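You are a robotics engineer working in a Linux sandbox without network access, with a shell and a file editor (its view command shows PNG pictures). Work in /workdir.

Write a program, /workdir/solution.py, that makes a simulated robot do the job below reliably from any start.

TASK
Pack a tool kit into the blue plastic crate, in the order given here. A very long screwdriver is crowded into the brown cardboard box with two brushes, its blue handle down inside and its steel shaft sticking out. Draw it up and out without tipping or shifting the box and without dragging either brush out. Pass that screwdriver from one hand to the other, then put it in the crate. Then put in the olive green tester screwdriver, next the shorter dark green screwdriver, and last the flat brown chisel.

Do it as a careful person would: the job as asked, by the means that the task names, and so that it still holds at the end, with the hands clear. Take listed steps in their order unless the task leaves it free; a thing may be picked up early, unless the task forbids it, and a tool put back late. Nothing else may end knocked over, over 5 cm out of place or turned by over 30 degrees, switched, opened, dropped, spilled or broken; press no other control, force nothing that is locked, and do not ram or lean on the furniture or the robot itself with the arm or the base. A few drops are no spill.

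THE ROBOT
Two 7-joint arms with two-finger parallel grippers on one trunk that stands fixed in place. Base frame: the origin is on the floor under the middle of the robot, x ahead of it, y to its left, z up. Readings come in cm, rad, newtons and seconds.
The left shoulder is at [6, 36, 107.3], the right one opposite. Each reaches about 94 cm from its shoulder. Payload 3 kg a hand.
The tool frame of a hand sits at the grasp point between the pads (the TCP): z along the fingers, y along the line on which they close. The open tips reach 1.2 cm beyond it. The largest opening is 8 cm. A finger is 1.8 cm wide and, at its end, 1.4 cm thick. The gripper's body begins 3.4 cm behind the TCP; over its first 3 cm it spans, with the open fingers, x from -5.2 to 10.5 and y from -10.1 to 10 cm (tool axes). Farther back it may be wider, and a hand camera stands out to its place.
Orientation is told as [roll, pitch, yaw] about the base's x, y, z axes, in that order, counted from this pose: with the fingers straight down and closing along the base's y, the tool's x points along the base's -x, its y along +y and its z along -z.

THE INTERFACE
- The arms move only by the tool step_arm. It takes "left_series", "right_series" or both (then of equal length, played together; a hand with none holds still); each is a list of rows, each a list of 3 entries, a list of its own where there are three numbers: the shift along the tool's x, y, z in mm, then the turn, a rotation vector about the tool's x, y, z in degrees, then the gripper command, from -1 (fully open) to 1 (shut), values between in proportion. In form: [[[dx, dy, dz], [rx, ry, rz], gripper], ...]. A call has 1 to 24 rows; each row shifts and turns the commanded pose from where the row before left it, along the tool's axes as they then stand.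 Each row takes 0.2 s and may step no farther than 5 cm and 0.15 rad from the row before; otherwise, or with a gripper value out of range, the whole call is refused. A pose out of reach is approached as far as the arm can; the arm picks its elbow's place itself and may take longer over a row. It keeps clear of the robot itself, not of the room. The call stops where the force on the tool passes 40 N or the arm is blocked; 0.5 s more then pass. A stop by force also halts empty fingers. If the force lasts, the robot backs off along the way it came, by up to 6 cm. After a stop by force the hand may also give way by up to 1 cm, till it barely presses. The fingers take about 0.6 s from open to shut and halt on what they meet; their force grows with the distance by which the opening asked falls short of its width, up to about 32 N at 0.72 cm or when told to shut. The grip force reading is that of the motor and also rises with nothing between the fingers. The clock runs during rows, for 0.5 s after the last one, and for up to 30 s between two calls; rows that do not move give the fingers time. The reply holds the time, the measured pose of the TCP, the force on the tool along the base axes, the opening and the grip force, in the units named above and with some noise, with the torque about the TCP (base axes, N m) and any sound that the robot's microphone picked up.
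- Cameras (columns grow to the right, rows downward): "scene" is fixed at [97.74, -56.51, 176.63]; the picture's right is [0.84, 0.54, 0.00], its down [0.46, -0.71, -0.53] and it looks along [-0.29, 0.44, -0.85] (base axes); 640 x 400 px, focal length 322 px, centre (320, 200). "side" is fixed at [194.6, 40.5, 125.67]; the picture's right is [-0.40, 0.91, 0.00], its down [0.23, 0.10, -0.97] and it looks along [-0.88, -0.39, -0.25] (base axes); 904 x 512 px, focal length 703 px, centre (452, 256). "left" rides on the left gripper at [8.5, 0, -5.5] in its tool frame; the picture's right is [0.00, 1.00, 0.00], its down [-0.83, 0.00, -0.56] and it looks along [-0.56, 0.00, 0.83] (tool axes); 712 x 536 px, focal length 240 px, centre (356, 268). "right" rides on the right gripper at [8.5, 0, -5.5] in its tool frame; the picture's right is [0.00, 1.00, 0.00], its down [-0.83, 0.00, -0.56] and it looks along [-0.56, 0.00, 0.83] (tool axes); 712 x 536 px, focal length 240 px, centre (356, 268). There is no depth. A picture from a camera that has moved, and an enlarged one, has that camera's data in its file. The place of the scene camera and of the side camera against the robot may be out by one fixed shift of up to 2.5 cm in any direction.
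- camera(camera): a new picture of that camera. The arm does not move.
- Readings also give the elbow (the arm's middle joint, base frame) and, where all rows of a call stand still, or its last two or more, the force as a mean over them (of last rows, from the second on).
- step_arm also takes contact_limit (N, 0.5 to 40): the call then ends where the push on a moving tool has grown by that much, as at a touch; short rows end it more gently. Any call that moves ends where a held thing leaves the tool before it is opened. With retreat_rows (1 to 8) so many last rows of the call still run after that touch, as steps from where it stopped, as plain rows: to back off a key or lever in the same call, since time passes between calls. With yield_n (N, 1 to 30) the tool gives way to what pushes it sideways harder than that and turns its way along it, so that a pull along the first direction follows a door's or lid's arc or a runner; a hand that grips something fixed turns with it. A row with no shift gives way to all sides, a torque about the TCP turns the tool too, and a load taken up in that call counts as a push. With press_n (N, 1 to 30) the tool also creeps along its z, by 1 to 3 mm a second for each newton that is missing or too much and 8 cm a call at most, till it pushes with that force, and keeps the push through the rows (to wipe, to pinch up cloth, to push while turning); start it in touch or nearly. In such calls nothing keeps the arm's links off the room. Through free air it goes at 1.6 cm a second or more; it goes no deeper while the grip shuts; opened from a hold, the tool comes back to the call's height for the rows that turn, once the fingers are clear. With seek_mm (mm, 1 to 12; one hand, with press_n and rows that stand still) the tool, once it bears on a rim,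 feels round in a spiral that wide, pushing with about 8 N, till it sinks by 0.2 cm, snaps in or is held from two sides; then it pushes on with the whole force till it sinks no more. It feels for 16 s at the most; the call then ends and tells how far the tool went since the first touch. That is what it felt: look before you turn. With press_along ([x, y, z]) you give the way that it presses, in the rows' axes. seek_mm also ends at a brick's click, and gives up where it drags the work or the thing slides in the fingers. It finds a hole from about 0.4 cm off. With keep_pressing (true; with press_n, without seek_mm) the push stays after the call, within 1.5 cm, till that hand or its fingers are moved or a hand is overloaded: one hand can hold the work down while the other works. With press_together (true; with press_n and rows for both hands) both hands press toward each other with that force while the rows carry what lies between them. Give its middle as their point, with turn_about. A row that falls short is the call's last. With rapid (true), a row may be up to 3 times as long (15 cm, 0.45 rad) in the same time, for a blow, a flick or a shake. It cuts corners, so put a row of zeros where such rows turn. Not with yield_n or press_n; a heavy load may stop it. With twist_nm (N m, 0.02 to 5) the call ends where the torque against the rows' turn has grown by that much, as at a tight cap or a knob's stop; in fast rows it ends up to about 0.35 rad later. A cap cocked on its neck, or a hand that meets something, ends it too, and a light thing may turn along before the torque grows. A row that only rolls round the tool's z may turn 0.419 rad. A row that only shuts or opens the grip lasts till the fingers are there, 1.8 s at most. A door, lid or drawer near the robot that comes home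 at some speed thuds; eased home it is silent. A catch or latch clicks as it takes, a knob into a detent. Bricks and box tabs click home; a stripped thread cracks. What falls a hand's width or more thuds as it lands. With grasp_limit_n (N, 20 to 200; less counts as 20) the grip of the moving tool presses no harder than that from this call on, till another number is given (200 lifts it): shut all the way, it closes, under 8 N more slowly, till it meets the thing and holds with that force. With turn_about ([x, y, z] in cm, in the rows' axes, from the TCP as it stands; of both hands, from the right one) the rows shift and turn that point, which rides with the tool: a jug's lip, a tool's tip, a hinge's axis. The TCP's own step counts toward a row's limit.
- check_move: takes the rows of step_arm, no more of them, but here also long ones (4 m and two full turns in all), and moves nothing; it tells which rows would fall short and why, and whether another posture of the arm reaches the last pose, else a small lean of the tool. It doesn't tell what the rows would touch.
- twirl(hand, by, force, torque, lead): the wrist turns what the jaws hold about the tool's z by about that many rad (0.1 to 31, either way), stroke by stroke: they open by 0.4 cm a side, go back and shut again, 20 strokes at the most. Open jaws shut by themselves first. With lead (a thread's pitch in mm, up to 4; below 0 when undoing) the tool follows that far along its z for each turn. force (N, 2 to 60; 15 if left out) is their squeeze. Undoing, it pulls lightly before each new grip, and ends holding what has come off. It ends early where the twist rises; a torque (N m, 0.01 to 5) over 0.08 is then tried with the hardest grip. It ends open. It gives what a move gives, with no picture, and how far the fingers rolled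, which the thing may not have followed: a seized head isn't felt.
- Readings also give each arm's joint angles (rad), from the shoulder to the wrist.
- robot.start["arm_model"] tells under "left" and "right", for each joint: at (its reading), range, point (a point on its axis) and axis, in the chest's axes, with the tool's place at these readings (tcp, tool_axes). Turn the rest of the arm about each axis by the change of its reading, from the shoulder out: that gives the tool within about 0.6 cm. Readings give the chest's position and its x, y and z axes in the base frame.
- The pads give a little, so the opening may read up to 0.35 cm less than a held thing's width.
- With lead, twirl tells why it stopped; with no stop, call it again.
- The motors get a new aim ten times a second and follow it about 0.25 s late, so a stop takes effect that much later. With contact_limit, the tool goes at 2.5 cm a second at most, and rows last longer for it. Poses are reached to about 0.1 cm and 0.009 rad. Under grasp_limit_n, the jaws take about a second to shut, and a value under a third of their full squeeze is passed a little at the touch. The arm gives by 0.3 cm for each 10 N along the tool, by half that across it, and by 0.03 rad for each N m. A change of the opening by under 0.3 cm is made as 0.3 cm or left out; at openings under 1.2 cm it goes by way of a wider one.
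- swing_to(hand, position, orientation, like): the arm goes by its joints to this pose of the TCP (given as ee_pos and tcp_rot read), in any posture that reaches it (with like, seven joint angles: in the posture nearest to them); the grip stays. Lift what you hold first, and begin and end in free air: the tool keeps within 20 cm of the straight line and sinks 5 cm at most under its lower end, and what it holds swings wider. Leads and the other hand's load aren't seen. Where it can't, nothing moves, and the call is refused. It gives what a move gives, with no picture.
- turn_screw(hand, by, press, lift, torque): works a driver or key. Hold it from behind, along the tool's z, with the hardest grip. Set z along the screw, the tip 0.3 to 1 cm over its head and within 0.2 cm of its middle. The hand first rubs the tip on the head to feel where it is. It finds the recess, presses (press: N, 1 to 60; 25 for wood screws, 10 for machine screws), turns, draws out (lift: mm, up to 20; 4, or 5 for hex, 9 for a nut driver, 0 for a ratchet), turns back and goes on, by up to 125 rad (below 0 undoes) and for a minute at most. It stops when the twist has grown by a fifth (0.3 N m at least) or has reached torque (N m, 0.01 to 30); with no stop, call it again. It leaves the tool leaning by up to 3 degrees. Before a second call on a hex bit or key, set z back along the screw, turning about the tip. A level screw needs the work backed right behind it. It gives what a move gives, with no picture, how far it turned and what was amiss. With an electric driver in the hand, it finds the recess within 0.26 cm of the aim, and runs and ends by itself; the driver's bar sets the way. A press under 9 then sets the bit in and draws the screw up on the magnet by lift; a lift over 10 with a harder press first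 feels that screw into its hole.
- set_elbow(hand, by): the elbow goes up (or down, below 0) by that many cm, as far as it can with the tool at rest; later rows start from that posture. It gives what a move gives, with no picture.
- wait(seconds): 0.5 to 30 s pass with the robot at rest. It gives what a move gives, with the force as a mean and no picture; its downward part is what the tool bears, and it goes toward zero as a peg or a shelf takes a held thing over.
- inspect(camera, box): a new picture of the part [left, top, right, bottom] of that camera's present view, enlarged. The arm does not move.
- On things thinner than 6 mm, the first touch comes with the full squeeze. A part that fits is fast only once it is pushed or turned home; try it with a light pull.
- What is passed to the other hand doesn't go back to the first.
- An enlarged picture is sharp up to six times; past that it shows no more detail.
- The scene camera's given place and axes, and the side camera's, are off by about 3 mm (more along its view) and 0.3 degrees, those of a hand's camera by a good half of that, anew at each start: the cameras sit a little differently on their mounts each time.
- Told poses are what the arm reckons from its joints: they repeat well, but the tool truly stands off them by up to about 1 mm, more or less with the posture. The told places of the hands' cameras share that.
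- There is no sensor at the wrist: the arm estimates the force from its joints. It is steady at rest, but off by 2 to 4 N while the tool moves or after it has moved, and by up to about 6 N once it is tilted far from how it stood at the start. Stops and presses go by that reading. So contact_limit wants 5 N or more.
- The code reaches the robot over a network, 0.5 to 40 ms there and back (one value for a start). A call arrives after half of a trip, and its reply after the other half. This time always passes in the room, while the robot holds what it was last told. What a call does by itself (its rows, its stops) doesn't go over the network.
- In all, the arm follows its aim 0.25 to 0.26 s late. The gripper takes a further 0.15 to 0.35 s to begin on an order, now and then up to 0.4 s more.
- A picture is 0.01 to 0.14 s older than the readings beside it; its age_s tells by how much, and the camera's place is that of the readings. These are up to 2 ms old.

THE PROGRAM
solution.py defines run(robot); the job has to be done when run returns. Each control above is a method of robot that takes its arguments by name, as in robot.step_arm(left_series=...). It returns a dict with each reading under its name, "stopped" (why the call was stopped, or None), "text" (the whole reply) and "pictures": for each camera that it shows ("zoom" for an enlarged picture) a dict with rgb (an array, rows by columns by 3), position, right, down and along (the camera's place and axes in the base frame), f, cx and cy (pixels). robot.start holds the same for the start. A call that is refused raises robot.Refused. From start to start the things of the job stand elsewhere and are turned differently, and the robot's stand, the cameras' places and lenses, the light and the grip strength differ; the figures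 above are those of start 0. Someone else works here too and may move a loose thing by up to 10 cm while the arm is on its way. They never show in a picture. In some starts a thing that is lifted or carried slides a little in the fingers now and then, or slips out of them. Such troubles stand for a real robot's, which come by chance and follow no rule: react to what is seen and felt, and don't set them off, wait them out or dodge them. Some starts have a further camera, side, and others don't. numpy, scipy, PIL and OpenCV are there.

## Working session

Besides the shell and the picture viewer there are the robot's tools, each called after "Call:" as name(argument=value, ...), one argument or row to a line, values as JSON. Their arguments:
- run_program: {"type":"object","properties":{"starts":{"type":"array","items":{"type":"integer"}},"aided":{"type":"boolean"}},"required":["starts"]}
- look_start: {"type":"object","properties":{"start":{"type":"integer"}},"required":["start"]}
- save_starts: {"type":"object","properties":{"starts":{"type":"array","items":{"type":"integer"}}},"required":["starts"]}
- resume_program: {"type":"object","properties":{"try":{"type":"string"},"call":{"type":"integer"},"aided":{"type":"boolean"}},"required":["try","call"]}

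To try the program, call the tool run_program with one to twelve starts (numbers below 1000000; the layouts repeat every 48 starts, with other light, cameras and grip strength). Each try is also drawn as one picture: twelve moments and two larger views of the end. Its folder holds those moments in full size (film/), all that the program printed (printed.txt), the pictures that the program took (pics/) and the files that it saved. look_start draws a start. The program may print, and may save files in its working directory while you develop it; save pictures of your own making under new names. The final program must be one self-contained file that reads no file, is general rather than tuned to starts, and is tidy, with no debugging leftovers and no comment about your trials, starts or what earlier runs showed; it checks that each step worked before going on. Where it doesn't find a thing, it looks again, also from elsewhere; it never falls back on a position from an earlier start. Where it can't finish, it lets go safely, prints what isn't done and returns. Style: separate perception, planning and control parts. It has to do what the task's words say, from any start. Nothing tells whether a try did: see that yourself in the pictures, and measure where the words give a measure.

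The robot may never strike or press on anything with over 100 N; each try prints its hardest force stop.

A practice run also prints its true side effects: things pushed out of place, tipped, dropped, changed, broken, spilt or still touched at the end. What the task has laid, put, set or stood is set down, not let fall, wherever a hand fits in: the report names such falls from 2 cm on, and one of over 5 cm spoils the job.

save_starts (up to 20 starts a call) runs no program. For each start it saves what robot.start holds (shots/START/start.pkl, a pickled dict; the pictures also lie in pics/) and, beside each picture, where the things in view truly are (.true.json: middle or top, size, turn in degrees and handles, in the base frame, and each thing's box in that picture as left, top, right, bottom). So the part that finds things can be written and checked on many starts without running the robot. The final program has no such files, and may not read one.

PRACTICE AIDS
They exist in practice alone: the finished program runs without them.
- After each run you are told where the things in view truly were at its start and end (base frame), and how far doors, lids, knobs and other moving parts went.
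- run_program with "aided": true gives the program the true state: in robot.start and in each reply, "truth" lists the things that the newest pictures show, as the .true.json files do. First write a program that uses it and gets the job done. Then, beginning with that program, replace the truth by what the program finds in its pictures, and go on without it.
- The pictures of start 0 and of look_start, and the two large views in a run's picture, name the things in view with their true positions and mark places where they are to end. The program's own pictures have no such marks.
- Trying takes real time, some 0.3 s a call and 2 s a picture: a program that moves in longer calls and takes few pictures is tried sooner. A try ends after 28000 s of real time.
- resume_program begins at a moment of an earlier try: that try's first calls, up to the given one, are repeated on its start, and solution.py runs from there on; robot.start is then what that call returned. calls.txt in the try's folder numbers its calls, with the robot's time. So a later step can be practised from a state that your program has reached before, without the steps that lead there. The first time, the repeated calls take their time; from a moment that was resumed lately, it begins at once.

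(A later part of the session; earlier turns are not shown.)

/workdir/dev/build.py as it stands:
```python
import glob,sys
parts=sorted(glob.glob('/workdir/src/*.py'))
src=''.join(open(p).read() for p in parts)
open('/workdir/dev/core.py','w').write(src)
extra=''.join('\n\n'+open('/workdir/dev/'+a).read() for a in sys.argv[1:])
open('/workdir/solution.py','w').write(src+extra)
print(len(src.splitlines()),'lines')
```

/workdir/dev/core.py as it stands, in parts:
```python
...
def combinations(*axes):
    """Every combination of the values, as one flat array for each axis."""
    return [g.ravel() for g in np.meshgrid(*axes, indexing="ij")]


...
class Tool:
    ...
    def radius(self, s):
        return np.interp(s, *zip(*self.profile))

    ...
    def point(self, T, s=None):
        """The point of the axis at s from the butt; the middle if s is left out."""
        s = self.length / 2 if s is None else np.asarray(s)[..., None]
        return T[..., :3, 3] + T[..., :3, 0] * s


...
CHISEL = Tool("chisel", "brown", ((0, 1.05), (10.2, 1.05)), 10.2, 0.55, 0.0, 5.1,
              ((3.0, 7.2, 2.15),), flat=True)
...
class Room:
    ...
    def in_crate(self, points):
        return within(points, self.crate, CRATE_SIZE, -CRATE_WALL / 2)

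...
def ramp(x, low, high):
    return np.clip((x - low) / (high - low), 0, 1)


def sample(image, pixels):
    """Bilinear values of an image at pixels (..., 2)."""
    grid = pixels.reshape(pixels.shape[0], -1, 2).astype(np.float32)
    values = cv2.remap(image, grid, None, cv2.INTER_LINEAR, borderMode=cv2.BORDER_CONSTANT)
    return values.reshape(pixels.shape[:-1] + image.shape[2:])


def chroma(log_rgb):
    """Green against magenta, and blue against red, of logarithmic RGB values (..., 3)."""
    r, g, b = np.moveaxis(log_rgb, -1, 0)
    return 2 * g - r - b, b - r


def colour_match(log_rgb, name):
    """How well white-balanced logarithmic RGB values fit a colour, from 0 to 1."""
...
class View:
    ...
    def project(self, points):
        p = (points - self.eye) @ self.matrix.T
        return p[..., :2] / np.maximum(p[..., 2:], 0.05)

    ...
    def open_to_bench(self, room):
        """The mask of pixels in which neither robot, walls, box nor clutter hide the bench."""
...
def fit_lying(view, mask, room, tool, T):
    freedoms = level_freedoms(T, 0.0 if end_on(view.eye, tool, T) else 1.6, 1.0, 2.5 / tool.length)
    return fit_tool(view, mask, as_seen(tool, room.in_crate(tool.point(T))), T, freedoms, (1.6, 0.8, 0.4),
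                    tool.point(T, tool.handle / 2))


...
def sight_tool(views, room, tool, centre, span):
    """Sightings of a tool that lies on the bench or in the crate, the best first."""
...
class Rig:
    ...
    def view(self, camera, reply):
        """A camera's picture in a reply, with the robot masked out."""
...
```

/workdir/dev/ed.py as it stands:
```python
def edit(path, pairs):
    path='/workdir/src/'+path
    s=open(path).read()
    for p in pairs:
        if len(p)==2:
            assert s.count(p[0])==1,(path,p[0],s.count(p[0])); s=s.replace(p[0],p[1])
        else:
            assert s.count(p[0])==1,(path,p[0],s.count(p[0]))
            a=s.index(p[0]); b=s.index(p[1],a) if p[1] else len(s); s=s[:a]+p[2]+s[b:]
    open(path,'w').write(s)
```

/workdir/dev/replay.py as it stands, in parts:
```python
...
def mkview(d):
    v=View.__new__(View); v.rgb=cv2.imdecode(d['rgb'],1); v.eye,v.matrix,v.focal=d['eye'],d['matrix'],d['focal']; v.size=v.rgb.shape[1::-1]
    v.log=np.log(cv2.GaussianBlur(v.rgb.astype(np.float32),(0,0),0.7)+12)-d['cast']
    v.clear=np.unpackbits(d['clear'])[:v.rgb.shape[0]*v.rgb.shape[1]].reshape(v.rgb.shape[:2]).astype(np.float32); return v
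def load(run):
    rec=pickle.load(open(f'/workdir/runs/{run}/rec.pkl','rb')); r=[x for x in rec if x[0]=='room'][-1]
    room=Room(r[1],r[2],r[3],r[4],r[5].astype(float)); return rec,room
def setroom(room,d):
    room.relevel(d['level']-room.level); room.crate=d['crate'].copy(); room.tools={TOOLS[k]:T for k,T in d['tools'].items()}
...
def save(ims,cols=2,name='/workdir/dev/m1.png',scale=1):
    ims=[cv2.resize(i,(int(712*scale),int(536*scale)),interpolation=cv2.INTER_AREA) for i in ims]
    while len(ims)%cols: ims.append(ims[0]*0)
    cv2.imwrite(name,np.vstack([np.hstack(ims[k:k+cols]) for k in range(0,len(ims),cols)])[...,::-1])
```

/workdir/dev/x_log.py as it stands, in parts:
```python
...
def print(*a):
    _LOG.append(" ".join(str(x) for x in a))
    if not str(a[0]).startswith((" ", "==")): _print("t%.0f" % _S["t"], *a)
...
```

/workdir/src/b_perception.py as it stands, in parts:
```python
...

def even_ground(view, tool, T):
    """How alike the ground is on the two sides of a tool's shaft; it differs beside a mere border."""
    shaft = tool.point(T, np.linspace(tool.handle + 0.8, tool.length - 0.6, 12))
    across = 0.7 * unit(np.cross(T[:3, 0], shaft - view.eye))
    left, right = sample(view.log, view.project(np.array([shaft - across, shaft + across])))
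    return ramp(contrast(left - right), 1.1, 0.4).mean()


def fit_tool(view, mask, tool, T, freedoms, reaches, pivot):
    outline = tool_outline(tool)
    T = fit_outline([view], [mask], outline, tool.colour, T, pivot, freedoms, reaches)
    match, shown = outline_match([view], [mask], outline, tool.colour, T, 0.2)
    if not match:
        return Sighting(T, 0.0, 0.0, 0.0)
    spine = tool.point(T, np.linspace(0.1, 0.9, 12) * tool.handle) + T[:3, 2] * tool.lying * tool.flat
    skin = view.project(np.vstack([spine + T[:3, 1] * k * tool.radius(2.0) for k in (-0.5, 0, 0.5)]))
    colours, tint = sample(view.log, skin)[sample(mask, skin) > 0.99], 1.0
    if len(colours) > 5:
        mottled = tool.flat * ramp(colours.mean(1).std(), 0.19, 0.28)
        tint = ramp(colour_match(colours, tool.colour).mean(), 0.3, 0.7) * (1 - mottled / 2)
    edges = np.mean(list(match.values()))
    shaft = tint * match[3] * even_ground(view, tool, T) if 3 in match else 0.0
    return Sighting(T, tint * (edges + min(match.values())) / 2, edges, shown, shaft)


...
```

```bash
cd /workdir; python3 dev/build.py >/dev/null; cat > dev/t_tint.py <<'E'
from replay import *
def feats(view,mask,T):
    tool=CHISEL
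    spine = tool.point(T, np.linspace(0.1, 0.9, 12) * tool.handle) + T[:3, 2] * tool.lying
    skin = view.project(np.vstack([spine + T[:3, 1] * k * tool.radius(2.0) for k in (-0.5, 0, 0.5)]))
    c=sample(view.log, skin)[sample(mask, skin) > 0.99]
    if len(c)<6: return (np.nan,)*4
    g,b=chroma(c); return colour_match(c,'brown').mean(),c.mean(1).std(),g.mean(),b.mean()
rows=[];ims=[]
for f in sorted(glob.glob('/workdir/runs/0[34]*_start*/rec.pkl')):
    run=f.split('/')[3]
    if int(run[:3])<30: continue
    rec,room=load(run)
    for x in rec:
        if x[0] in('again','last') and x[3]=='chisel' and x[5]:
            setroom(room,x[2]); v=mkview(x[1][0]); m=v.open_to_bench(room) if x[0]=='again' else v.clear
            s=fit_lying(v,m,room,CHISEL,x[4]); d=np.linalg.norm((CHISEL.point(s.pose)-x[5][0])[:2])
            rows.append((x[0],run,d<1.5,bool(room.in_crate(CHISEL.point(s.pose))),s.score,s.edges,s.shown,*feats(v,m,s.pose)))
            if x[0]=='again' and ((d<1.5 and s.score<0.42) or d>1.5):
                print(*[('%.2f'%r if not isinstance(r,(str,bool,np.bool_)) else r) for r in rows[-1]])
                if d<1.5:
                    c=v.project(CHISEL.point(s.pose)); ims.append(cv2.getRectSubPix(v.rgb,(300,226),(float(c[0]),float(c[1]))))
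pickle.dump(rows,open('/tmp/tint.pkl','wb')); print(len(rows))
save(ims[:12],4,scale=0.45)
E
timeout 570 dev/py dev/t_tint.py
```

```text
again 034_start28 True True 0.40 0.49 1.00 1.00 0.12 0.04 -0.22
again 035_start127 False True 0.00 0.49 1.00 0.00 0.20 -0.19 0.49
again 035_start31 False True 0.00 0.39 1.00 0.30 0.16 -0.09 0.21
again 036_start114 False False 0.12 0.18 1.00 0.96 0.02 0.02 -0.08
again 036_start18 False False 0.04 0.23 1.00 0.42 0.05 0.01 -0.02
again 036_start20 False False 0.05 0.19 1.00 0.44 0.16 0.01 -0.03
again 036_start22 False False 0.13 0.14 1.00 0.89 0.11 0.01 -0.23
again 036_start40 True False 0.41 0.48 1.00 1.00 0.07 0.05 -0.26
again 036_start6 True True 0.40 0.61 1.00 1.00 0.25 0.05 -0.24
again 036_start91 True False 0.38 0.43 1.00 1.00 0.11 0.03 -0.21
again 037_start232 False False 0.20 0.27 1.00 1.00 0.03 0.03 -0.45
again 040_start1013 False False 0.15 0.25 1.00 0.77 0.03 0.01 -0.06
again 041_start1003 True True 0.29 0.63 0.93 0.99 0.28 0.04 -0.23
again 043_start1001 False False 0.12 0.25 1.00 0.89 0.07 0.01 -0.39
again 043_start1011 True True 0.39 0.46 1.00 0.99 0.17 0.04 -0.23
again 043_start1013 True True 0.41 0.47 1.00 1.00 0.16 0.05 -0.25
again 044_start1035 True False 0.29 0.59 1.00 1.00 0.28 0.06 -0.26
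again 044_start1035 True False 0.32 0.60 1.00 1.00 0.27 0.06 -0.24
again 044_start1035 True True 0.40 0.46 1.00 1.00 0.14 0.05 -0.25
278
```

View /workdir/dev/m1.png

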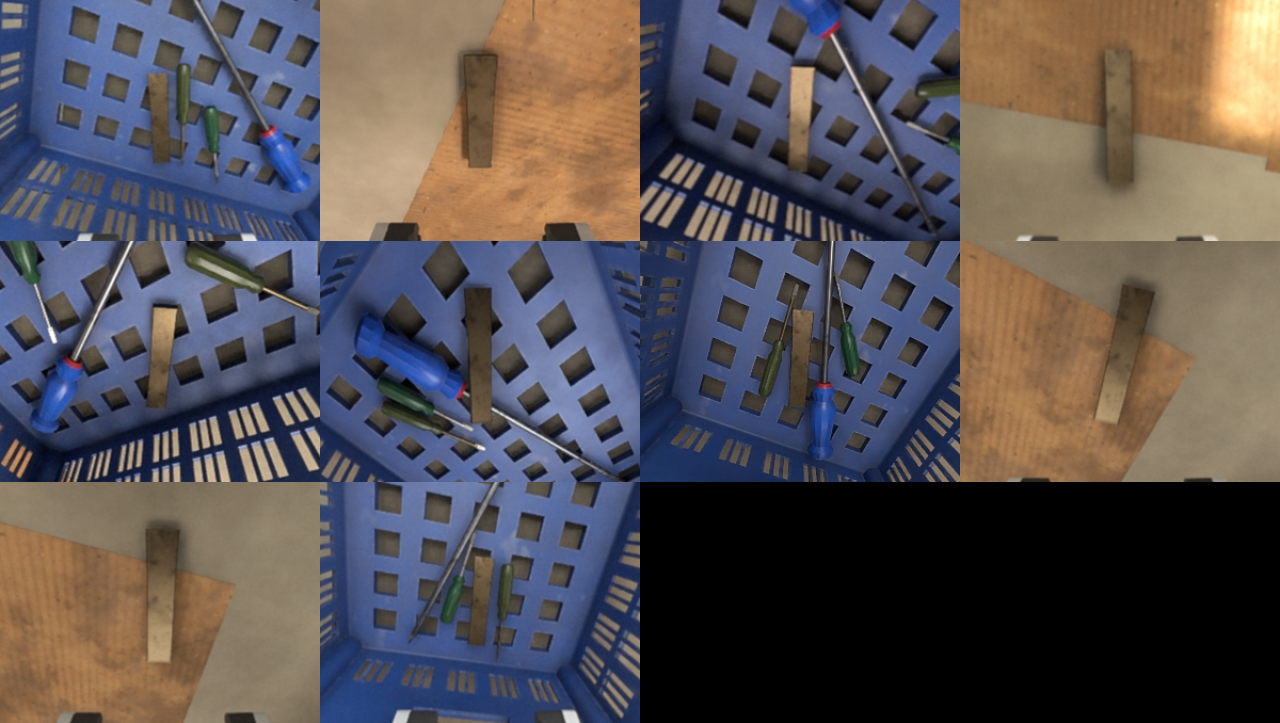

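```bash
cd /workdir; cat > dev/t_tint2.py <<'E'
from replay import *
def feats(view,mask,T):
    tool=CHISEL
    spine = tool.point(T, np.linspace(0.1, 0.9, 12) * tool.handle) + T[:3, 2] * tool.lying
    skin = view.project(np.vstack([spine + T[:3, 1] * k * tool.radius(2.0) for k in (-0.5, 0, 0.5)]))
    ok=sample(mask, skin) > 0.99; c=sample(view.log, skin)[ok]
    if len(c)<6: return (np.nan,)*3
    b=c.mean(1); a=np.tile(np.arange(12),3)[ok]
    return colour_match(c,'brown').mean(),b.std(),np.std(b-np.polyval(np.polyfit(a,b,1),a))
rows=[]
for f in sorted(glob.glob('/workdir/runs/0[34]*_start*/rec.pkl'))[int(sys.argv[1])::2]:
    run=f.split('/')[3]
    if int(run[:3])<30: continue
    rec,room=load(run); n=0
    for x in rec:
        if x[0] in('again','last') and x[3]=='chisel' and x[5]:
            setroom(room,x[2]); v=mkview(x[1][0]); m=v.open_to_bench(room) if x[0]=='again' else v.clear
            ss=[(fit_lying(v,m,room,CHISEL,x[4]),v,m)]; tr=x[5]
        elif x[0]=='sight' and x[3]=='chisel' and x[7] and n<6:
            n+=1; setroom(room,x[2]); tr=x[7]; ss=[]
            for v in map(mkview,x[1]):
                m=v.open_to_bench(room); ss+=[(s,v,m) for s in sight_tool([v],room,CHISEL,x[4],x[5])]
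        else: continue
        for s,v,m in ss:
            d=np.linalg.norm((CHISEL.point(s.pose)-tr[0])[:2]); F=feats(v,m,s.pose)
            raw=s.score/(1-ramp(F[1],0.19,0.28)/2)
            rows.append((x[0],run,d,raw,*F))
pickle.dump(rows,open(f'/tmp/tint{sys.argv[1]}.pkl','wb'))
E
(timeout 570 dev/py dev/t_tint2.py 0 & timeout 570 dev/py dev/t_tint2.py 1; wait); python3 - <<'E'
import pickle,numpy as np
R=pickle.load(open('/tmp/tint0.pkl','rb'))+pickle.load(open('/tmp/tint1.pkl','rb'))
R=[r for r in R if r[0]!='last']
T=np.array([r[2:] for r in R if r[2]<1.5]); print(len(T),np.nanpercentile(T[:,3],[50,90,98,100]),np.nanpercentile(T[:,4],[50,90,98,100]))
for r in sorted(R,key=lambda r:-np.nan_to_num(r[3])):
    if r[2]>3 and r[3]>0.27: print(r[1],*['%.2f'%x for x in r[2:]])
E
```

```text
305 [0.08205582 0.15369136 0.24725349 0.28466055] [0.0619909  0.07830831 0.10230736 0.12578303]
034_start34 46.22 0.51 0.62 0.54 0.29
036_start42 41.76 0.51 0.82 0.40 0.25
034_start34 41.05 0.51 0.70 0.29 0.10
037_start82 45.87 0.51 0.83 0.28 0.12
037_start228 34.67 0.46 0.91 0.31 0.21
037_start82 39.83 0.45 0.61 0.51 0.38
034_start72 37.26 0.44 0.83 0.28 0.16
035_start43 31.05 0.42 0.64 0.38 0.24
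035_start35 35.90 0.42 0.71 0.22 0.14
037_start58 45.18 0.42 0.92 0.18 0.12
037_start228 38.45 0.42 0.61 0.46 0.39
034_start35 35.68 0.41 0.70 0.20 0.12
037_start228 39.31 0.40 0.69 0.35 0.26
034_start32 3.41 0.39 0.71 0.09 0.09
034_start73 51.50 0.39 0.64 0.37 0.37
044_start1035 30.54 0.38 0.68 0.23 0.13
034_start28 31.69 0.38 0.68 0.60 0.42
034_start73 24.08 0.38 0.79 0.14 0.07
035_start38 3.51 0.37 0.78 0.21 0.19
034_start33 25.28 0.36 0.88 0.06 0.06
037_start74 35.64 0.35 0.65 0.28 0.16
036_start91 25.13 0.35 0.76 0.17 0.14
036_start36 40.35 0.35 0.66 0.20 0.12
035_start127 32.38 0.35 0.68 0.22 0.13
035_start38 10.38 0.34 0.76 0.14 0.08
036_start40 28.52 0.34 0.72 0.12 0.08
037_start58 47.42 0.34 1.00 0.10 0.10
035_start127 33.47 0.34 0.69 0.20 0.13
044_start1027 36.62 0.34 0.64 0.15 0.12
031_start88 27.63 0.33 0.73 0.11 0.10
030_start88 27.43 0.33 0.71 0.11 0.10
037_start80 45.72 0.32 0.67 0.23 0.12
033_start29 24.59 0.32 0.99 0.08 0.07
036_start43 21.45 0.31 0.87 0.11 0.11
036_start22 5.73 0.31 0.86 0.15 0.12
031_start40 40.90 0.31 0.65 0.27 0.18
037_start58 35.48 0.31 0.95 0.24 0.10
035_start43 23.72 0.31 0.82 0.21 0.20
043_start1001 27.03 0.30 0.92 0.30 0.10
044_start1036 28.40 0.30 0.73 0.19 0.18
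037_start82 9.38 0.30 0.71 0.18 0.11
030_start40 40.79 0.30 0.61 0.27 0.17
036_start18 20.68 0.30 0.76 0.21 0.19
030_start136 27.76 0.30 0.69 0.10 0.08
033_start29 35.05 0.30 0.97 0.06 0.03
044_start1032 38.43 0.29 0.80 0.07 0.04
044_start1036 27.04 0.29 0.95 0.08 0.07
036_start22 8.09 0.29 0.91 0.06 0.05
043_start1001 33.39 0.29 0.84 0.07 0.03
032_start29 26.79 0.29 0.62 0.21 0.12
035_start45 29.84 0.29 0.80 0.10 0.10
037_start232 28.17 0.29 0.79 0.09 0.08
043_start1013 34.21 0.29 0.79 0.07 0.04
036_start46 41.47 0.29 0.87 0.09 0.06
044_start1035 7.37 0.29 0.99 0.24 0.17
034_start33 28.64 0.29 1.00 0.02 0.01
037_start74 24.22 0.29 0.79 0.14 0.14
044_start1036 36.55 0.29 0.97 0.07 0.04
044_start1034 36.00 0.28 0.76 0.07 0.06
044_start1026 36.13 0.28 0.57 0.32 0.24
036_start40 6.66 0.28 1.00 0.04 0.04
036_start43 29.47 0.28 0.68 0.10 0.04
043_start1013 33.19 0.28 0.71 0.07 0.03
037_start228 13.88 0.28 0.90 0.25 0.24
043_start1011 35.53 0.28 0.76 0.09 0.03
037_start210 29.98 0.28 0.71 0.12 0.08
043_start1011 36.11 0.28 0.84 0.08 0.03
043_start1001 33.49 0.28 0.86 0.07 0.03
034_start33 23.38 0.28 0.63 0.10 0.06
041_start1013 14.40 0.28 0.78 0.04 0.04
033_start16 41.53 0.28 0.49 0.49 0.18
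037_start139 6.79 0.27 0.69 0.25 0.12
036_start18 6.99 0.27 0.67 0.30 0.20
044_start1028 34.01 0.27 0.91 0.07 0.03
033_start29 26.67 0.27 0.61 0.22 0.12
```

```bash
cd /workdir; python3 - <<'E'
import pickle,numpy as np
R=pickle.load(open('/tmp/tint0.pkl','rb'))+pickle.load(open('/tmp/tint1.pkl','rb'))
R=[r for r in R if r[0]!='last']
A=np.nan_to_num(np.array([r[2:] for r in R],float)); d,raw,cm,sd,dsd=A.T
ramp=lambda x,a,b:np.clip((x-a)/(b-a),0,1)
base=raw/np.maximum(ramp(cm,.3,.7),1e-3)
t=(d<1.5)&(base>0.33); f=d>4
print(np.percentile(cm[t],[0,1,3,10,50]))
for name,s in dict(old=raw*(1-ramp(sd,.19,.28)/2),a=raw*(1-ramp(dsd,.11,.16)/2),b=base*ramp(cm,.5,.9)*(1-ramp(dsd,.11,.18)/2),c=base*ramp(cm,.4,.85)*(1-ramp(dsd,.11,.18)/2),e=base*ramp(cm,.5,.95)*(1-ramp(dsd,.1,.18)/2)).items():
    print(name,'true low',np.sort(s[t])[:6].round(2),'false high',np.sort(s[f])[::-1][:8].round(2))
E
```

```text
[0.91334176 0.91744313 0.97975463 0.99448167 1.        ]
old true low [0.29 0.29 0.29 0.31 0.32 0.32] false high [0.42 0.39 0.38 0.36 0.35 0.35 0.34 0.34]
a true low [0.34 0.37 0.38 0.38 0.38 0.39] false high [0.51 0.47 0.38 0.37 0.37 0.36 0.34 0.34]
b true low [0.34 0.37 0.38 0.38 0.38 0.39] false high [0.4  0.38 0.34 0.34 0.32 0.31 0.3  0.3 ]
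c true low [0.34 0.37 0.38 0.38 0.38 0.39] false high [0.46 0.38 0.36 0.34 0.34 0.33 0.32 0.31]
e true low [0.34 0.37 0.38 0.38 0.38 0.39] false high [0.34 0.33 0.33 0.32 0.31 0.3  0.3  0.29]
```

```bash
cd /workdir; cat > /tmp/e.py <<'E'
from ed import edit
edit('b_perception.py', [
('''    spine = tool.point(T, np.linspace(0.1, 0.9, 12) * tool.handle) + T[:3, 2] * tool.lying * tool.flat
''','''    edges = np.mean(list(match.values()))
''','''    tint = skin_match(view, mask, tool, T)
'''),
('''def even_ground(view, tool, T):
''','''def skin_match(view, mask, tool, T):
    """How well the colour inside a tool's outline fits. A flat tool's may fade along it, but not be mottled."""
    along, across = combinations(np.linspace(0.1, 0.9, 12) * tool.handle, np.array([-0.5, 0, 0.5]) * tool.radius(2.0))
    pixels = view.project(tool.point(T, along) + np.outer(across, T[:3, 1]) + T[:3, 2] * tool.lying * tool.flat)
    seen = sample(mask, pixels) > 0.99
    if seen.sum() < 6:
        return 1.0
    colours, along = sample(view.log, pixels)[seen], along[seen]
    share = colour_match(colours, tool.colour).mean()
    if not tool.flat:
        return ramp(share, 0.3, 0.7)
    mottling = colours.mean(1) - np.polyval(np.polyfit(along, colours.mean(1), 1), along)
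    return ramp(share, 0.5, 0.9) * (1 - ramp(mottling.std(), 0.1, 0.18) / 2)


def even_ground(view, tool, T):
'''),
])
E
dev/py /tmp/e.py; sed -n '/^def fit_tool/,/^def as_seen/p' src/b_perception.py; python3 dev/build.py x_log.py; timeout 400 dev/py dev/t_tint.py | grep True.*False\\\|True.True | head; timeout 150 dev/py dev/fake.py 7 | tail -3
```

```text
def fit_tool(view, mask, tool, T, freedoms, reaches, pivot):
    outline = tool_outline(tool)
    T = fit_outline([view], [mask], outline, tool.colour, T, pivot, freedoms, reaches)
    match, shown = outline_match([view], [mask], outline, tool.colour, T, 0.2)
    if not match:
        return Sighting(T, 0.0, 0.0, 0.0)
    tint = skin_match(view, mask, tool, T)
    edges = np.mean(list(match.values()))
    shaft = tint * match[3] * even_ground(view, tool, T) if 3 in match else 0.0
    return Sighting(T, tint * (edges + min(match.values())) / 2, edges, shown, shaft)


def as_seen(tool, in_crate):
2419 lines
again 034_start28 True True 0.40 0.49 1.00 1.00 0.12 0.04 -0.22
again 036_start40 True False 0.41 0.48 1.00 1.00 0.07 0.05 -0.26
again 036_start91 True False 0.38 0.43 1.00 1.00 0.11 0.03 -0.21
again 043_start1011 True True 0.39 0.46 1.00 0.99 0.17 0.04 -0.23
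again 043_start1013 True True 0.41 0.47 1.00 1.00 0.16 0.05 -0.25
again 044_start1035 True True 0.40 0.46 1.00 1.00 0.14 0.05 -0.25
  7 ok   falls 0.6 0.6 0.5 1.1 hand 1.4 arm 1.5 load 1.6 other 3.9 reach 2.0 shoves 0 grasps 5 t216 cpu20
```

Call:
run_program(
  starts=[1037,1038,1039,1040,1041,1042,1043,1044,1045,1046,1047,1048],
  aided=true,
)

```text
start 1037: the program ran to its end; ended at 486 s after 220 calls; force stops 0; side effects: none; picture: runs/045_start1037/film.png
truly, at the start (base frame, cm): screwdriver middle [71.7, -25.6, 76.1], turned -90.0 degrees; resale crate top [77.1, 24.4, 76.2], turned -161.0 degrees; tester screwdriver middle [48.1, -3.3, 75.7], turned 173.0 degrees; screwdriver middle [57.6, -12.6, 75.8], turned -110.0 degrees; cold chisel middle [51.0, -35.0, 75.5], turned -98.0 degrees; box middle [91.5, -21.3, 82.5], turned -121.0 degrees; plastic crate middle [77.1, 24.4, 83.5], turned -161.0 degrees
truly, at the end (base frame, cm): screwdriver middle [76.2, 23.2, 77.2], turned -129.0 degrees; resale crate top [77.1, 24.4, 76.2], turned -161.0 degrees; tester screwdriver middle [67.7, 23.0, 76.9], turned -117.0 degrees; screwdriver middle [83.1, 20.8, 76.9], turned -101.0 degrees; cold chisel middle [77.8, 16.8, 76.7], turned -96.0 degrees; box middle [91.5, -21.3, 82.5], turned -121.0 degrees
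t72 Setback: a move was stopped: stopped in row 7 (right hand): the held thing left the tool; the commanded pose is now the measured one.
t102 Setback: the right hand lost what it held.
t215 Setback: the left hand lost what it held.
t281 The long screwdriver is in the crate.
t306 Setback: the tester screwdriver no longer lies by the fingers.
t357 The tester screwdriver is in the crate.
t409 The short screwdriver is in the crate.
t424 Setback: the chisel no longer lies by the fingers.
t431 Setback: the chisel is not where it was seen.
t482 The chisel is in the crate.

start 1038: the program ran to its end; ended at 353 s after 156 calls; force stops 0; side effects: none; picture: runs/045_start1038/film.png
truly, at the start (base frame, cm): screwdriver middle [76.7, -20.6, 76.1], turned -90.0 degrees; resale crate top [66.4, 35.7, 76.2], turned -95.0 degrees; tester screwdriver middle [64.7, 5.8, 75.7], turned 145.0 degrees; screwdriver middle [59.4, -3.5, 75.8], turned 18.0 degrees; cold chisel middle [64.6, -13.2, 75.5], turned -60.0 degrees; box middle [98.3, 6.3, 82.5], turned 19.0 degrees; plastic crate middle [66.4, 35.7, 83.5], turned -95.0 degrees
truly, at the end (base frame, cm): screwdriver middle [66.6, 34.8, 77.2], turned 53.0 degrees; resale crate top [66.4, 35.7, 76.2], turned -95.0 degrees; tester screwdriver middle [62.3, 44.6, 76.9], turned 134.0 degrees; screwdriver middle [72.3, 29.6, 76.9], turned 27.0 degrees; cold chisel middle [65.1, 23.6, 76.7], turned -88.0 degrees; box middle [98.3, 6.3, 82.5], turned 19.0 degrees
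t177 The long screwdriver is in the crate.
t232 The tester screwdriver is in the crate.
t280 The short screwdriver is in the crate.
t298 Setback: the left hand closed to 1.3 cm, not to 2.1 cm.
t349 The chisel is in the crate.

start 1039: the program ran to its end; ended at 310 s after 126 calls; force stops 0; side effects: none; picture: runs/045_start1039/film.png
truly, at the start (base frame, cm): screwdriver middle [81.7, -25.6, 76.1], turned -90.0 degrees; resale crate top [92.3, 24.1, 76.2], turned 71.0 degrees; tester screwdriver middle [68.2, -21.7, 75.7], turned -43.0 degrees; screwdriver middle [60.1, -8.5, 75.8], turned -169.0 degrees; cold chisel middle [57.2, -28.5, 75.5], turned -60.0 degrees; box middle [104.8, -12.2, 82.5], turned 68.0 degrees; plastic crate middle [92.3, 24.1, 83.5], turned 71.0 degrees
truly, at the end (base frame, cm): screwdriver middle [91.9, 21.0, 77.2], turned 28.0 degrees; resale crate top [92.4, 24.1, 76.2], turned 71.0 degrees; tester screwdriver middle [88.2, 25.1, 76.9], turned 0.0 degrees; screwdriver middle [83.4, 21.7, 76.9], turned 164.0 degrees; cold chisel middle [86.7, 30.0, 76.7], turned -10.0 degrees; box middle [104.8, -12.2, 82.5], turned 68.0 degrees
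t148 The long screwdriver is in the crate.
t200 The tester screwdriver is in the crate.
t248 The short screwdriver is in the crate.
t302 The chisel is in the crate.

start 1040: the program ran to its end; ended at 326 s after 130 calls; force stops 0; side effects: none; picture: runs/045_start1040/film.png
truly, at the start (base frame, cm): screwdriver middle [79.5, -25.3, 76.0], turned -80.0 degrees; resale crate top [84.4, 29.5, 76.2], turned -4.0 degrees; tester screwdriver middle [60.8, 9.7, 75.7], turned 6.0 degrees; screwdriver middle [71.1, -4.9, 75.8], turned 79.0 degrees; cold chisel middle [58.3, -10.2, 75.5], turned -20.0 degrees; box middle [89.0, -8.3, 82.5], turned -138.0 degrees
truly, at the end (base frame, cm): screwdriver middle [84.0, 32.6, 77.2], turned 22.0 degrees; resale crate top [84.4, 29.5, 76.2], turned -4.0 degrees; tester screwdriver middle [85.9, 27.6, 76.9], turned 41.0 degrees; screwdriver middle [77.1, 36.3, 76.9], turned 40.0 degrees; cold chisel middle [82.6, 36.1, 77.4], turned -102.0 degrees; box middle [89.0, -8.3, 82.5], turned -138.0 degrees
t148 The long screwdriver is in the crate.
t205 The tester screwdriver is in the crate.
t258 The short screwdriver is in the crate.
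t320 The chisel is in the crate.

start 1041: the program ran to its end; ended at 682 s after 304 calls; force stops 0; side effects: none; picture: runs/045_start1041/film.png
truly, at the start (base frame, cm): screwdriver middle [81.7, -30.6, 76.1], turned -90.0 degrees; resale crate top [95.6, 24.2, 76.2], turned -9.0 degrees; tester screwdriver middle [72.1, -6.5, 75.7], turned -36.0 degrees; screwdriver middle [56.7, -12.5, 75.8], turned 133.0 degrees; cold chisel middle [57.9, -26.0, 75.5], turned 148.0 degrees; box middle [106.7, -20.3, 82.5], turned -71.0 degrees
truly, at the end (base frame, cm): screwdriver middle [96.6, 25.2, 77.2], turned 22.0 degrees; resale crate top [95.6, 24.2, 76.2], turned -9.0 degrees; tester screwdriver middle [72.1, -6.5, 75.7], turned -36.0 degrees; screwdriver middle [56.7, -12.5, 75.8], turned 133.0 degrees; cold chisel middle [57.9, -26.0, 75.5], turned 148.0 degrees; box middle [106.7, -20.3, 82.5], turned -71.0 degrees
t79 Setback: a move was stopped: stopped in row 4 (right hand): the held thing left the tool; the commanded pose is now the measured one.
t163 Setback: the left hand lost what it held.
t171 Setback: there is no clear way to take the long screwdriver or to push it.
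t254 Setback: there is no clear way to take the long screwdriver or to push it.
t292 Setback: there is no clear way to take the long screwdriver or to push it.
t312 Setback: there is no clear way to take the long screwdriver or to push it.
t384 Setback: there is no clear way to take the long screwdriver or to push it.
t384 Setback: there is no clear way to draw the long screwdriver out.
t429 Setback: there is no clear way to draw the long screwdriver out.
t522 Setback: there is no clear way to draw the long screwdriver out.
t522 Setback: there is no clear way to draw the long screwdriver out.
t566 Setback: there is no clear way to draw the long screwdriver out.
t658 Setback: there is no clear way to draw the long screwdriver out.
t658 Stopped: the long screwdriver could not be packed.
t658 Not packed: long screwdriver, tester screwdriver, short screwdriver, chisel.

start 1042: the program ran to its end; ended at 398 s after 165 calls; force stops 0; side effects: none; picture: runs/045_start1042/film.png
truly, at the start (base frame, cm): screwdriver middle [65.7, -29.3, 76.0], turned -78.0 degrees; resale crate top [77.8, 31.5, 76.2], turned 167.0 degrees; tester screwdriver middle [55.0, -13.7, 75.7], turned -2.0 degrees; screwdriver middle [57.6, -8.4, 75.7], turned 157.0 degrees; cold chisel middle [50.4, -21.4, 75.5], turned 49.0 degrees; box middle [80.3, -13.9, 82.5], turned -57.0 degrees; plastic crate middle [77.8, 31.5, 83.5], turned 167.0 degrees; hand brush middle [77.0, -8.8, 89.4], turned -57.0 degrees
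truly, at the end (base frame, cm): screwdriver middle [78.2, 34.6, 77.2], turned 13.0 degrees; resale crate top [77.8, 31.5, 76.2], turned 167.0 degrees; tester screwdriver middle [83.3, 26.4, 76.9], turned -82.0 degrees; screwdriver middle [75.0, 26.4, 76.9], turned -150.0 degrees; cold chisel middle [70.5, 27.7, 76.7], turned 40.0 degrees; box middle [80.3, -13.9, 82.5], turned -57.0 degrees
t183 The long screwdriver is in the crate.
t207 Setback: the tester screwdriver no longer lies by the fingers.
t288 The tester screwdriver is in the crate.
t343 The short screwdriver is in the crate.
t394 The chisel is in the crate.

start 1043: the program ran to its end; ended at 372 s after 163 calls; force stops 0; side effects: none; picture: runs/045_start1043/film.png
truly, at the start (base frame, cm): screwdriver middle [81.7, -25.6, 76.1], turned -90.0 degrees; resale crate top [82.0, 23.0, 76.2], turned 0.0 degrees; tester screwdriver middle [70.3, 1.8, 75.7], turned -167.0 degrees; screwdriver middle [70.5, -5.9, 75.8], turned -176.0 degrees; cold chisel middle [60.3, -19.8, 75.5], turned 83.0 degrees; box middle [92.6, -5.1, 82.6], turned -77.0 degrees; plastic crate middle [82.0, 23.0, 83.5], turned 0.0 degrees
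truly, at the end (base frame, cm): screwdriver middle [82.0, 22.5, 77.2], turned -33.0 degrees; resale crate top [82.0, 23.0, 76.2], turned 0.0 degrees; tester screwdriver middle [73.8, 19.7, 76.9], turned -57.0 degrees; screwdriver middle [86.2, 24.3, 77.4], turned -134.0 degrees; cold chisel middle [80.6, 17.1, 76.7], turned 111.0 degrees; box middle [92.6, -5.1, 82.6], turned -77.0 degrees
t78 Setback: the right hand lost what it held.
t186 The long screwdriver is in the crate.
t248 The tester screwdriver is in the crate.
t267 Setback: the short screwdriver no longer lies by the fingers.
t320 The short screwdriver is in the crate.
t368 The chisel is in the crate.

start 1044: the program ran to its end; ended at 365 s after 144 calls; force stops 0; side effects: none; picture: runs/045_start1044/film.png
truly, at the start (base frame, cm): screwdriver middle [76.0, -22.4, 76.0], turned -83.0 degrees; resale crate top [81.5, 28.0, 76.2], turned -178.0 degrees; tester screwdriver middle [58.4, 6.0, 75.7], turned -32.0 degrees; screwdriver middle [53.9, -1.9, 75.8], turned 180.0 degrees; cold chisel middle [52.6, -22.8, 75.5], turned 178.0 degrees; box middle [84.0, -9.0, 82.5], turned 77.0 degrees; hand brush middle [82.8, -14.6, 89.2], turned 77.0 degrees; wire brush middle [79.0, -12.4, 85.9], turned 67.0 degrees
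truly, at the end (base frame, cm): screwdriver middle [81.4, 26.8, 77.2], turned -146.0 degrees; resale crate top [81.5, 28.0, 76.2], turned -178.0 degrees; tester screwdriver middle [74.0, 28.0, 76.9], turned 15.0 degrees; screwdriver middle [85.7, 22.5, 76.9], turned -132.0 degrees; cold chisel middle [75.1, 34.1, 76.7], turned -108.0 degrees; box middle [84.0, -9.0, 82.5], turned 77.0 degrees
t195 The long screwdriver is in the crate.
t249 The tester screwdriver is in the crate.
t304 The short screwdriver is in the crate.
t359 The chisel is in the crate.

start 1045: the program ran to its end; ended at 324 s after 139 calls; force stops 0; side effects: none; picture: runs/045_start1045/film.png
truly, at the start (base frame, cm): screwdriver middle [81.7, -25.6, 76.1], turned -90.0 degrees; resale crate top [71.5, 27.1, 76.2], turned -10.0 degrees; tester screwdriver middle [55.6, -13.4, 75.7], turned 98.0 degrees; screwdriver middle [72.3, -2.8, 75.8], turned 69.0 degrees; cold chisel middle [66.0, -18.0, 75.5], turned 0.0 degrees; box middle [70.3, -31.2, 82.5], turned 135.0 degrees; hand brush middle [74.6, -35.4, 89.4], turned 135.0 degrees; wire brush middle [70.5, -37.7, 86.1], turned 133.0 degrees; plastic crate middle [71.5, 27.1, 83.5], turned -10.0 degrees
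truly, at the end (base frame, cm): screwdriver middle [72.2, 27.4, 77.2], turned 24.0 degrees; resale crate top [71.5, 27.1, 76.2], turned -10.0 degrees; tester screwdriver middle [76.9, 22.4, 76.9], turned 62.0 degrees; screwdriver middle [65.9, 31.4, 76.9], turned 31.0 degrees; cold chisel middle [69.5, 19.5, 76.7], turned -119.0 degrees; box middle [70.1, -31.8, 82.5], turned 137.0 degrees; hand brush middle [74.5, -35.7, 89.2], turned 138.0 degrees; wire brush middle [70.5, -38.0, 86.0], turned 135.0 degrees
t137 The long screwdriver is in the crate.
t155 Setback: the tester screwdriver no longer lies by the fingers.
t208 The tester screwdriver is in the crate.
t256 The short screwdriver is in the crate.
t318 The chisel is in the crate.

start 1046: the program ran to its end; ended at 386 s after 166 calls; force stops 0; side effects: none; picture: runs/045_start1046/film.png
truly, at the start (base frame, cm): screwdriver middle [76.7, -30.6, 76.1], turned -90.0 degrees; resale crate top [67.9, 22.0, 76.2], turned -50.0 degrees; tester screwdriver middle [56.4, -28.6, 75.7], turned 6.0 degrees; screwdriver middle [56.5, -16.2, 75.8], turned -138.0 degrees; cold chisel middle [56.4, -36.6, 75.5], turned 105.0 degrees; box middle [98.0, -32.9, 82.5], turned -139.0 degrees
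truly, at the end (base frame, cm): screwdriver middle [68.5, 22.0, 77.2], turned -18.0 degrees; resale crate top [67.9, 22.0, 76.2], turned -50.0 degrees; tester screwdriver middle [71.1, 10.9, 76.9], turned -91.0 degrees; screwdriver middle [64.1, 16.5, 76.9], turned -157.0 degrees; cold chisel middle [68.2, 29.2, 76.7], turned -159.0 degrees; box middle [98.0, -32.9, 82.5], turned -139.0 degrees
t148 The long screwdriver is in the crate.
t176 Setback: the left hand lost what it held.
t241 The tester screwdriver is in the crate.
t289 The short screwdriver is in the crate.
t321 Setback: a move was stopped: stopped in row 20 (left hand): the held thing left the tool; the commanded pose is now the measured one.
t381 The chisel is in the crate.

start 1047: the program ran to its end; ended at 609 s after 201 calls; force stops 0; side effects: none; picture: runs/045_start1047/film.png
truly, at the start (base frame, cm): screwdriver middle [76.7, -25.6, 76.1], turned -90.0 degrees; resale crate top [87.7, 28.7, 76.2], turned -56.0 degrees; tester screwdriver middle [51.7, -4.1, 75.7], turned -98.0 degrees; screwdriver middle [67.3, -5.9, 75.8], turned 106.0 degrees; cold chisel middle [52.1, -30.5, 75.5], turned 64.0 degrees; box middle [103.4, -12.6, 82.5], turned 57.0 degrees
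truly, at the end (base frame, cm): screwdriver middle [86.4, 26.3, 77.2], turned -79.0 degrees; resale crate top [87.7, 28.7, 76.2], turned -56.0 degrees; tester screwdriver middle [78.8, 30.1, 76.9], turned -106.0 degrees; screwdriver middle [94.4, 36.5, 76.9], turned -83.0 degrees; cold chisel middle [81.0, 25.9, 76.7], turned 52.0 degrees; box middle [103.4, -12.6, 82.5], turned 57.0 degrees
t176 The long screwdriver is in the crate.
t233 The tester screwdriver is in the crate.
t259 Setback: a move was stopped: stopped in row 14 (left hand): the held thing left the tool; the commanded pose is now the measured one.
t264 Setback: there is no clear way to take the short screwdriver or to push it.
t351 Setback: there is no clear way to take the short screwdriver or to push it.
t351 Setback: there is no clear way to take the short screwdriver or to push it.
t403 Setback: there is no clear way to take the short screwdriver or to push it.
t484 Setback: there is no clear way to take the short screwdriver or to push it.
t518 Setback: there is no clear way to take the short screwdriver or to push it.
t549 The short screwdriver lies in the crate as it fell; no hand can take it up to set it down again.
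t604 The chisel is in the crate.

start 1048: the program ran to its end; ended at 538 s after 187 calls; force stops 0; side effects: none; picture: runs/045_start1048/film.png
truly, at the start (base frame, cm): screwdriver middle [76.7, -20.6, 76.1], turned -90.0 degrees; resale crate top [77.0, 28.0, 76.2], turned 0.0 degrees; tester screwdriver middle [54.3, 23.3, 75.7], turned 94.0 degrees; screwdriver middle [67.1, -1.1, 75.8], turned -169.0 degrees; cold chisel middle [61.7, -9.3, 75.5], turned 112.0 degrees; box middle [87.1, 4.1, 82.5], turned -177.0 degrees; hand brush middle [93.2, 4.4, 89.4], turned -178.0 degrees; plastic crate middle [77.0, 28.0, 83.5], turned 0.0 degrees
truly, at the end (base frame, cm): screwdriver middle [77.3, 28.5, 77.2], turned 34.0 degrees; resale crate top [77.5, 28.1, 76.2], turned 0.0 degrees; tester screwdriver middle [85.0, 22.6, 76.9], turned -55.0 degrees; screwdriver middle [70.4, 30.9, 76.9], turned -117.0 degrees; cold chisel middle [76.8, 21.7, 76.7], turned 70.0 degrees; box middle [87.1, 4.1, 82.5], turned -177.0 degrees
t138 The long screwdriver is in the crate.
t432 The tester screwdriver is in the crate.
t482 The short screwdriver is in the crate.
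t534 The chisel is in the crate.
```

```bash
cd /workdir; grep -v "^    #" runs/045_start1041/log.txt | sed -n '/== stow/,$p' | grep -v "route\|plan look\|== recover\|crate moved\|sight [tsc]" | cut -c1-215 | head -60
```

```text
== stow
  plan lay the long screwdriver in the crate [11.67  1.48 -2.79  0.03  0.02 -0.96] cost 3.3 0.4s
  held long screwdriver expected [ 96.32  26.75 101.85] seen [ 96.26  26.73 101.9 ] 11 s0.73 e0.82 v0.84 turn 0.5 true ([96.3, 27.1, 101.7], 13.0, 51) 0.2s
Setback: the left hand lost what it held.
== fetch long screwdriver
  sight long screwdriver [96.29 25.26 77.25] 22 s0.61 e0.65 v1.00 true ([96.6, 25.2, 77.2], 22.0, 157) 0.2s
Setback: there is no clear way to take the long screwdriver or to push it.
== fetch long screwdriver
  sight long screwdriver [96.31 25.27 77.25] 22 s0.60 e0.64 v1.00 true ([96.6, 25.2, 77.2], 22.0, 157) 0.1s
  room level 75.13 crate [95.89 24.08] 171.3 box (array([106.89, -20.01]), 108) 17065 9s
  sight long screwdriver  true ([96.6, 25.2, 77.2], 22.0, 157) 0.1s
  standing [106.44 -15.51  87.87] 79 s0.31 e0.31 v0.00 axis [0.14 0.76 0.64] true ([96.6, 25.2, 77.2], 22.0, 157) 0.0s
  standing [107.31 -13.69  88.64] 83 s0.28 e0.28 v0.00 axis [0.09 0.73 0.68] true ([96.6, 25.2, 77.2], 22.0, 157) 0.0s
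  standing [106.88 -14.83  88.14] 89 s0.28 e0.28 v0.00 axis [0.01 0.76 0.65] true ([96.6, 25.2, 77.2], 22.0, 157) 0.0s
  standing [105.82 -16.81  87.91] 78 s0.27 e0.27 v0.00 axis [0.16 0.75 0.64] true ([96.6, 25.2, 77.2], 22.0, 157) 0.0s
  standing [105.94 -15.66  87.93] 79 s0.28 e0.28 v0.00 axis [0.15 0.75 0.64] true ([96.6, 25.2, 77.2], 22.0, 157) 0.0s
  standing [107.1  -16.05  87.62] 84 s0.31 e0.31 v0.00 axis [0.08 0.78 0.62] true ([96.6, 25.2, 77.2], 22.0, 157) 0.0s
  standing [108.32 -10.38  89.87] 76 s0.31 e0.31 v0.06 axis [0.16 0.65 0.74] true ([96.6, 25.2, 77.2], 22.0, 157) 0.0s
  standing [107.64 -11.53  89.48] 82 s0.28 e0.28 v0.11 axis [0.1  0.68 0.72] true ([96.6, 25.2, 77.2], 22.0, 157) 0.0s
Setback: there is no clear way to take the long screwdriver or to push it.
== fetch long screwdriver
  sight long screwdriver [96.35 25.25 77.34] 22 s0.59 e0.63 v1.00 true ([96.6, 25.2, 77.2], 22.0, 157) 0.1s
Setback: there is no clear way to take the long screwdriver or to push it.
== fetch long screwdriver
  sight long screwdriver [96.4  25.09 77.34] 21 s0.58 e0.62 v1.00 true ([96.6, 25.2, 77.2], 22.0, 157) 0.1s
Setback: there is no clear way to take the long screwdriver or to push it.
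== fetch long screwdriver
  sight long screwdriver [96.36 25.25 77.34] 22 s0.58 e0.63 v1.00 true ([96.6, 25.2, 77.2], 22.0, 157) 0.1s
  room level 75.09 crate [95.95 24.03] 170.9 box (array([106.93, -20.31]), 109) 21505 7s
  sight long screwdriver  true ([96.6, 25.2, 77.2], 22.0, 157) 0.1s
  standing [107.04 -14.67  89.06] 87 s0.42 e0.42 v1.00 axis [0.03 0.71 0.7 ] true ([96.6, 25.2, 77.2], 22.0, 157) 0.0s
  standing [106.5  -13.26  89.4 ] 83 s0.45 e0.45 v1.00 axis [0.09 0.69 0.72] true ([96.6, 25.2, 77.2], 22.0, 157) 0.0s
  standing [106.6  -14.95  88.88] 83 s0.41 e0.41 v1.00 axis [0.09 0.72 0.69] true ([96.6, 25.2, 77.2], 22.0, 157) 0.0s
  standing [106.08 -15.42  88.52] 77 s0.42 e0.42 v1.00 axis [0.17 0.72 0.67] true ([96.6, 25.2, 77.2], 22.0, 157) 0.0s
  standing [106.41 -14.7   89.15] 89 s0.40 e0.40 v1.00 axis [0.01 0.71 0.71] true ([96.6, 25.2, 77.2], 22.0, 157) 0.0s
  standing [106.82 -12.3   90.04] 91 s0.44 e0.44 v1.00 axis [-0.01  0.66  0.76] true ([96.6, 25.2, 77.2], 22.0, 157) 0.0s
  standing [105.34 -15.28  88.78] 80 s0.42 e0.42 v1.00 axis [0.13 0.72 0.69] true ([96.6, 25.2, 77.2], 22.0, 157) 0.0s
  standing [106.59 -12.31  89.77] 76 s0.44 e0.44 v1.00 axis [0.16 0.65 0.74] true ([96.6, 25.2, 77.2], 22.0, 157) 0.0s
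Setback: there is no clear way to take the long screwdriver or to push it.
== fetch long screwdriver
Setback: there is no clear way to draw the long screwdriver out.
== fetch long screwdriver
  room level 74.78 crate [96.07 23.93] 171.0 box (array([107.39, -20.5 ]), 108) 21626 7s
  sight long screwdriver  true ([96.6, 25.2, 77.2], 22.0, 157) 0.1s
  standing [106.5  -14.82  87.76] 73 s0.34 e0.34 v0.39 axis [0.22 0.73 0.65] true ([96.6, 25.2, 77.2], 22.0, 157) 0.0s
  standing [107.53 -16.28  87.75] 85 s0.35 e0.35 v0.39 axis [0.07 0.76 0.65] true ([96.6, 25.2, 77.2], 22.0, 157) 0.0s
  standing [107.23 -16.57  87.65] 83 s0.35 e0.35 v0.39 axis [0.09 0.76 0.64] true ([96.6, 25.2, 77.2], 22.0, 157) 0.0s
  standing [106.52 -13.59  88.76] 76 s0.31 e0.31 v0.39 axis [0.17 0.69 0.7 ] true ([96.6, 25.2, 77.2], 22.0, 157) 0.0s
  standing [107.61 -15.93  87.86] 84 s0.35 e0.35 v0.39 axis [0.08 0.75 0.65] true ([96.6, 25.2, 77.2], 22.0, 157) 0.0s
  standing [106.25 -17.37  87.17] 83 s0.32 e0.32 v0.39 axis [0.1  0.78 0.62] true ([96.6, 25.2, 77.2], 22.0, 157) 0.0s
  standing [105.81 -18.38  86.94] 77 s0.35 e0.35 v0.39 axis [0.17 0.78 0.6 ] true ([96.6, 25.2, 77.2], 22.0, 157) 0.0s
  standing [106.12 -18.5   86.89] 79 s0.38 e0.38 v0.44 axis [0.15 0.79 0.6 ] true ([96.6, 25.2, 77.2], 22.0, 157) 0.0s
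Setback: there is no clear way to draw the long screwdriver out.
== fetch long screwdriver
  room level 75.02 crate [96.01 24.03] 171.2 box (array([106.96, -20.05]), 108) 18035 9s
  sight long screwdriver  true ([96.6, 25.2, 77.2], 22.0, 157) 0.1s
  standing [107.65 -12.97  88.55] 85 s0.34 e0.34 v0.00 axis [0.06 0.73 0.68] true ([96.6, 25.2, 77.2], 22.0, 157) 0.0s
  standing [106.63 -16.12  87.72] 84 s0.31 e0.31 v0.00 axis [0.09 0.77 0.63] true ([96.6, 25.2, 77.2], 22.0, 157) 0.0s
  standing [108.24 -13.24  88.51] 84 s0.28 e0.28 v0.06 axis [0.08 0.73 0.68] true ([96.6, 25.2, 77.2], 22.0, 157) 0.0s
  standing [107.18 -11.39  89.3 ] 72 s0.33 e0.33 v0.06 axis [0.22 0.66 0.72] true ([96.6, 25.2, 77.2], 22.0, 157) 0.0s
```

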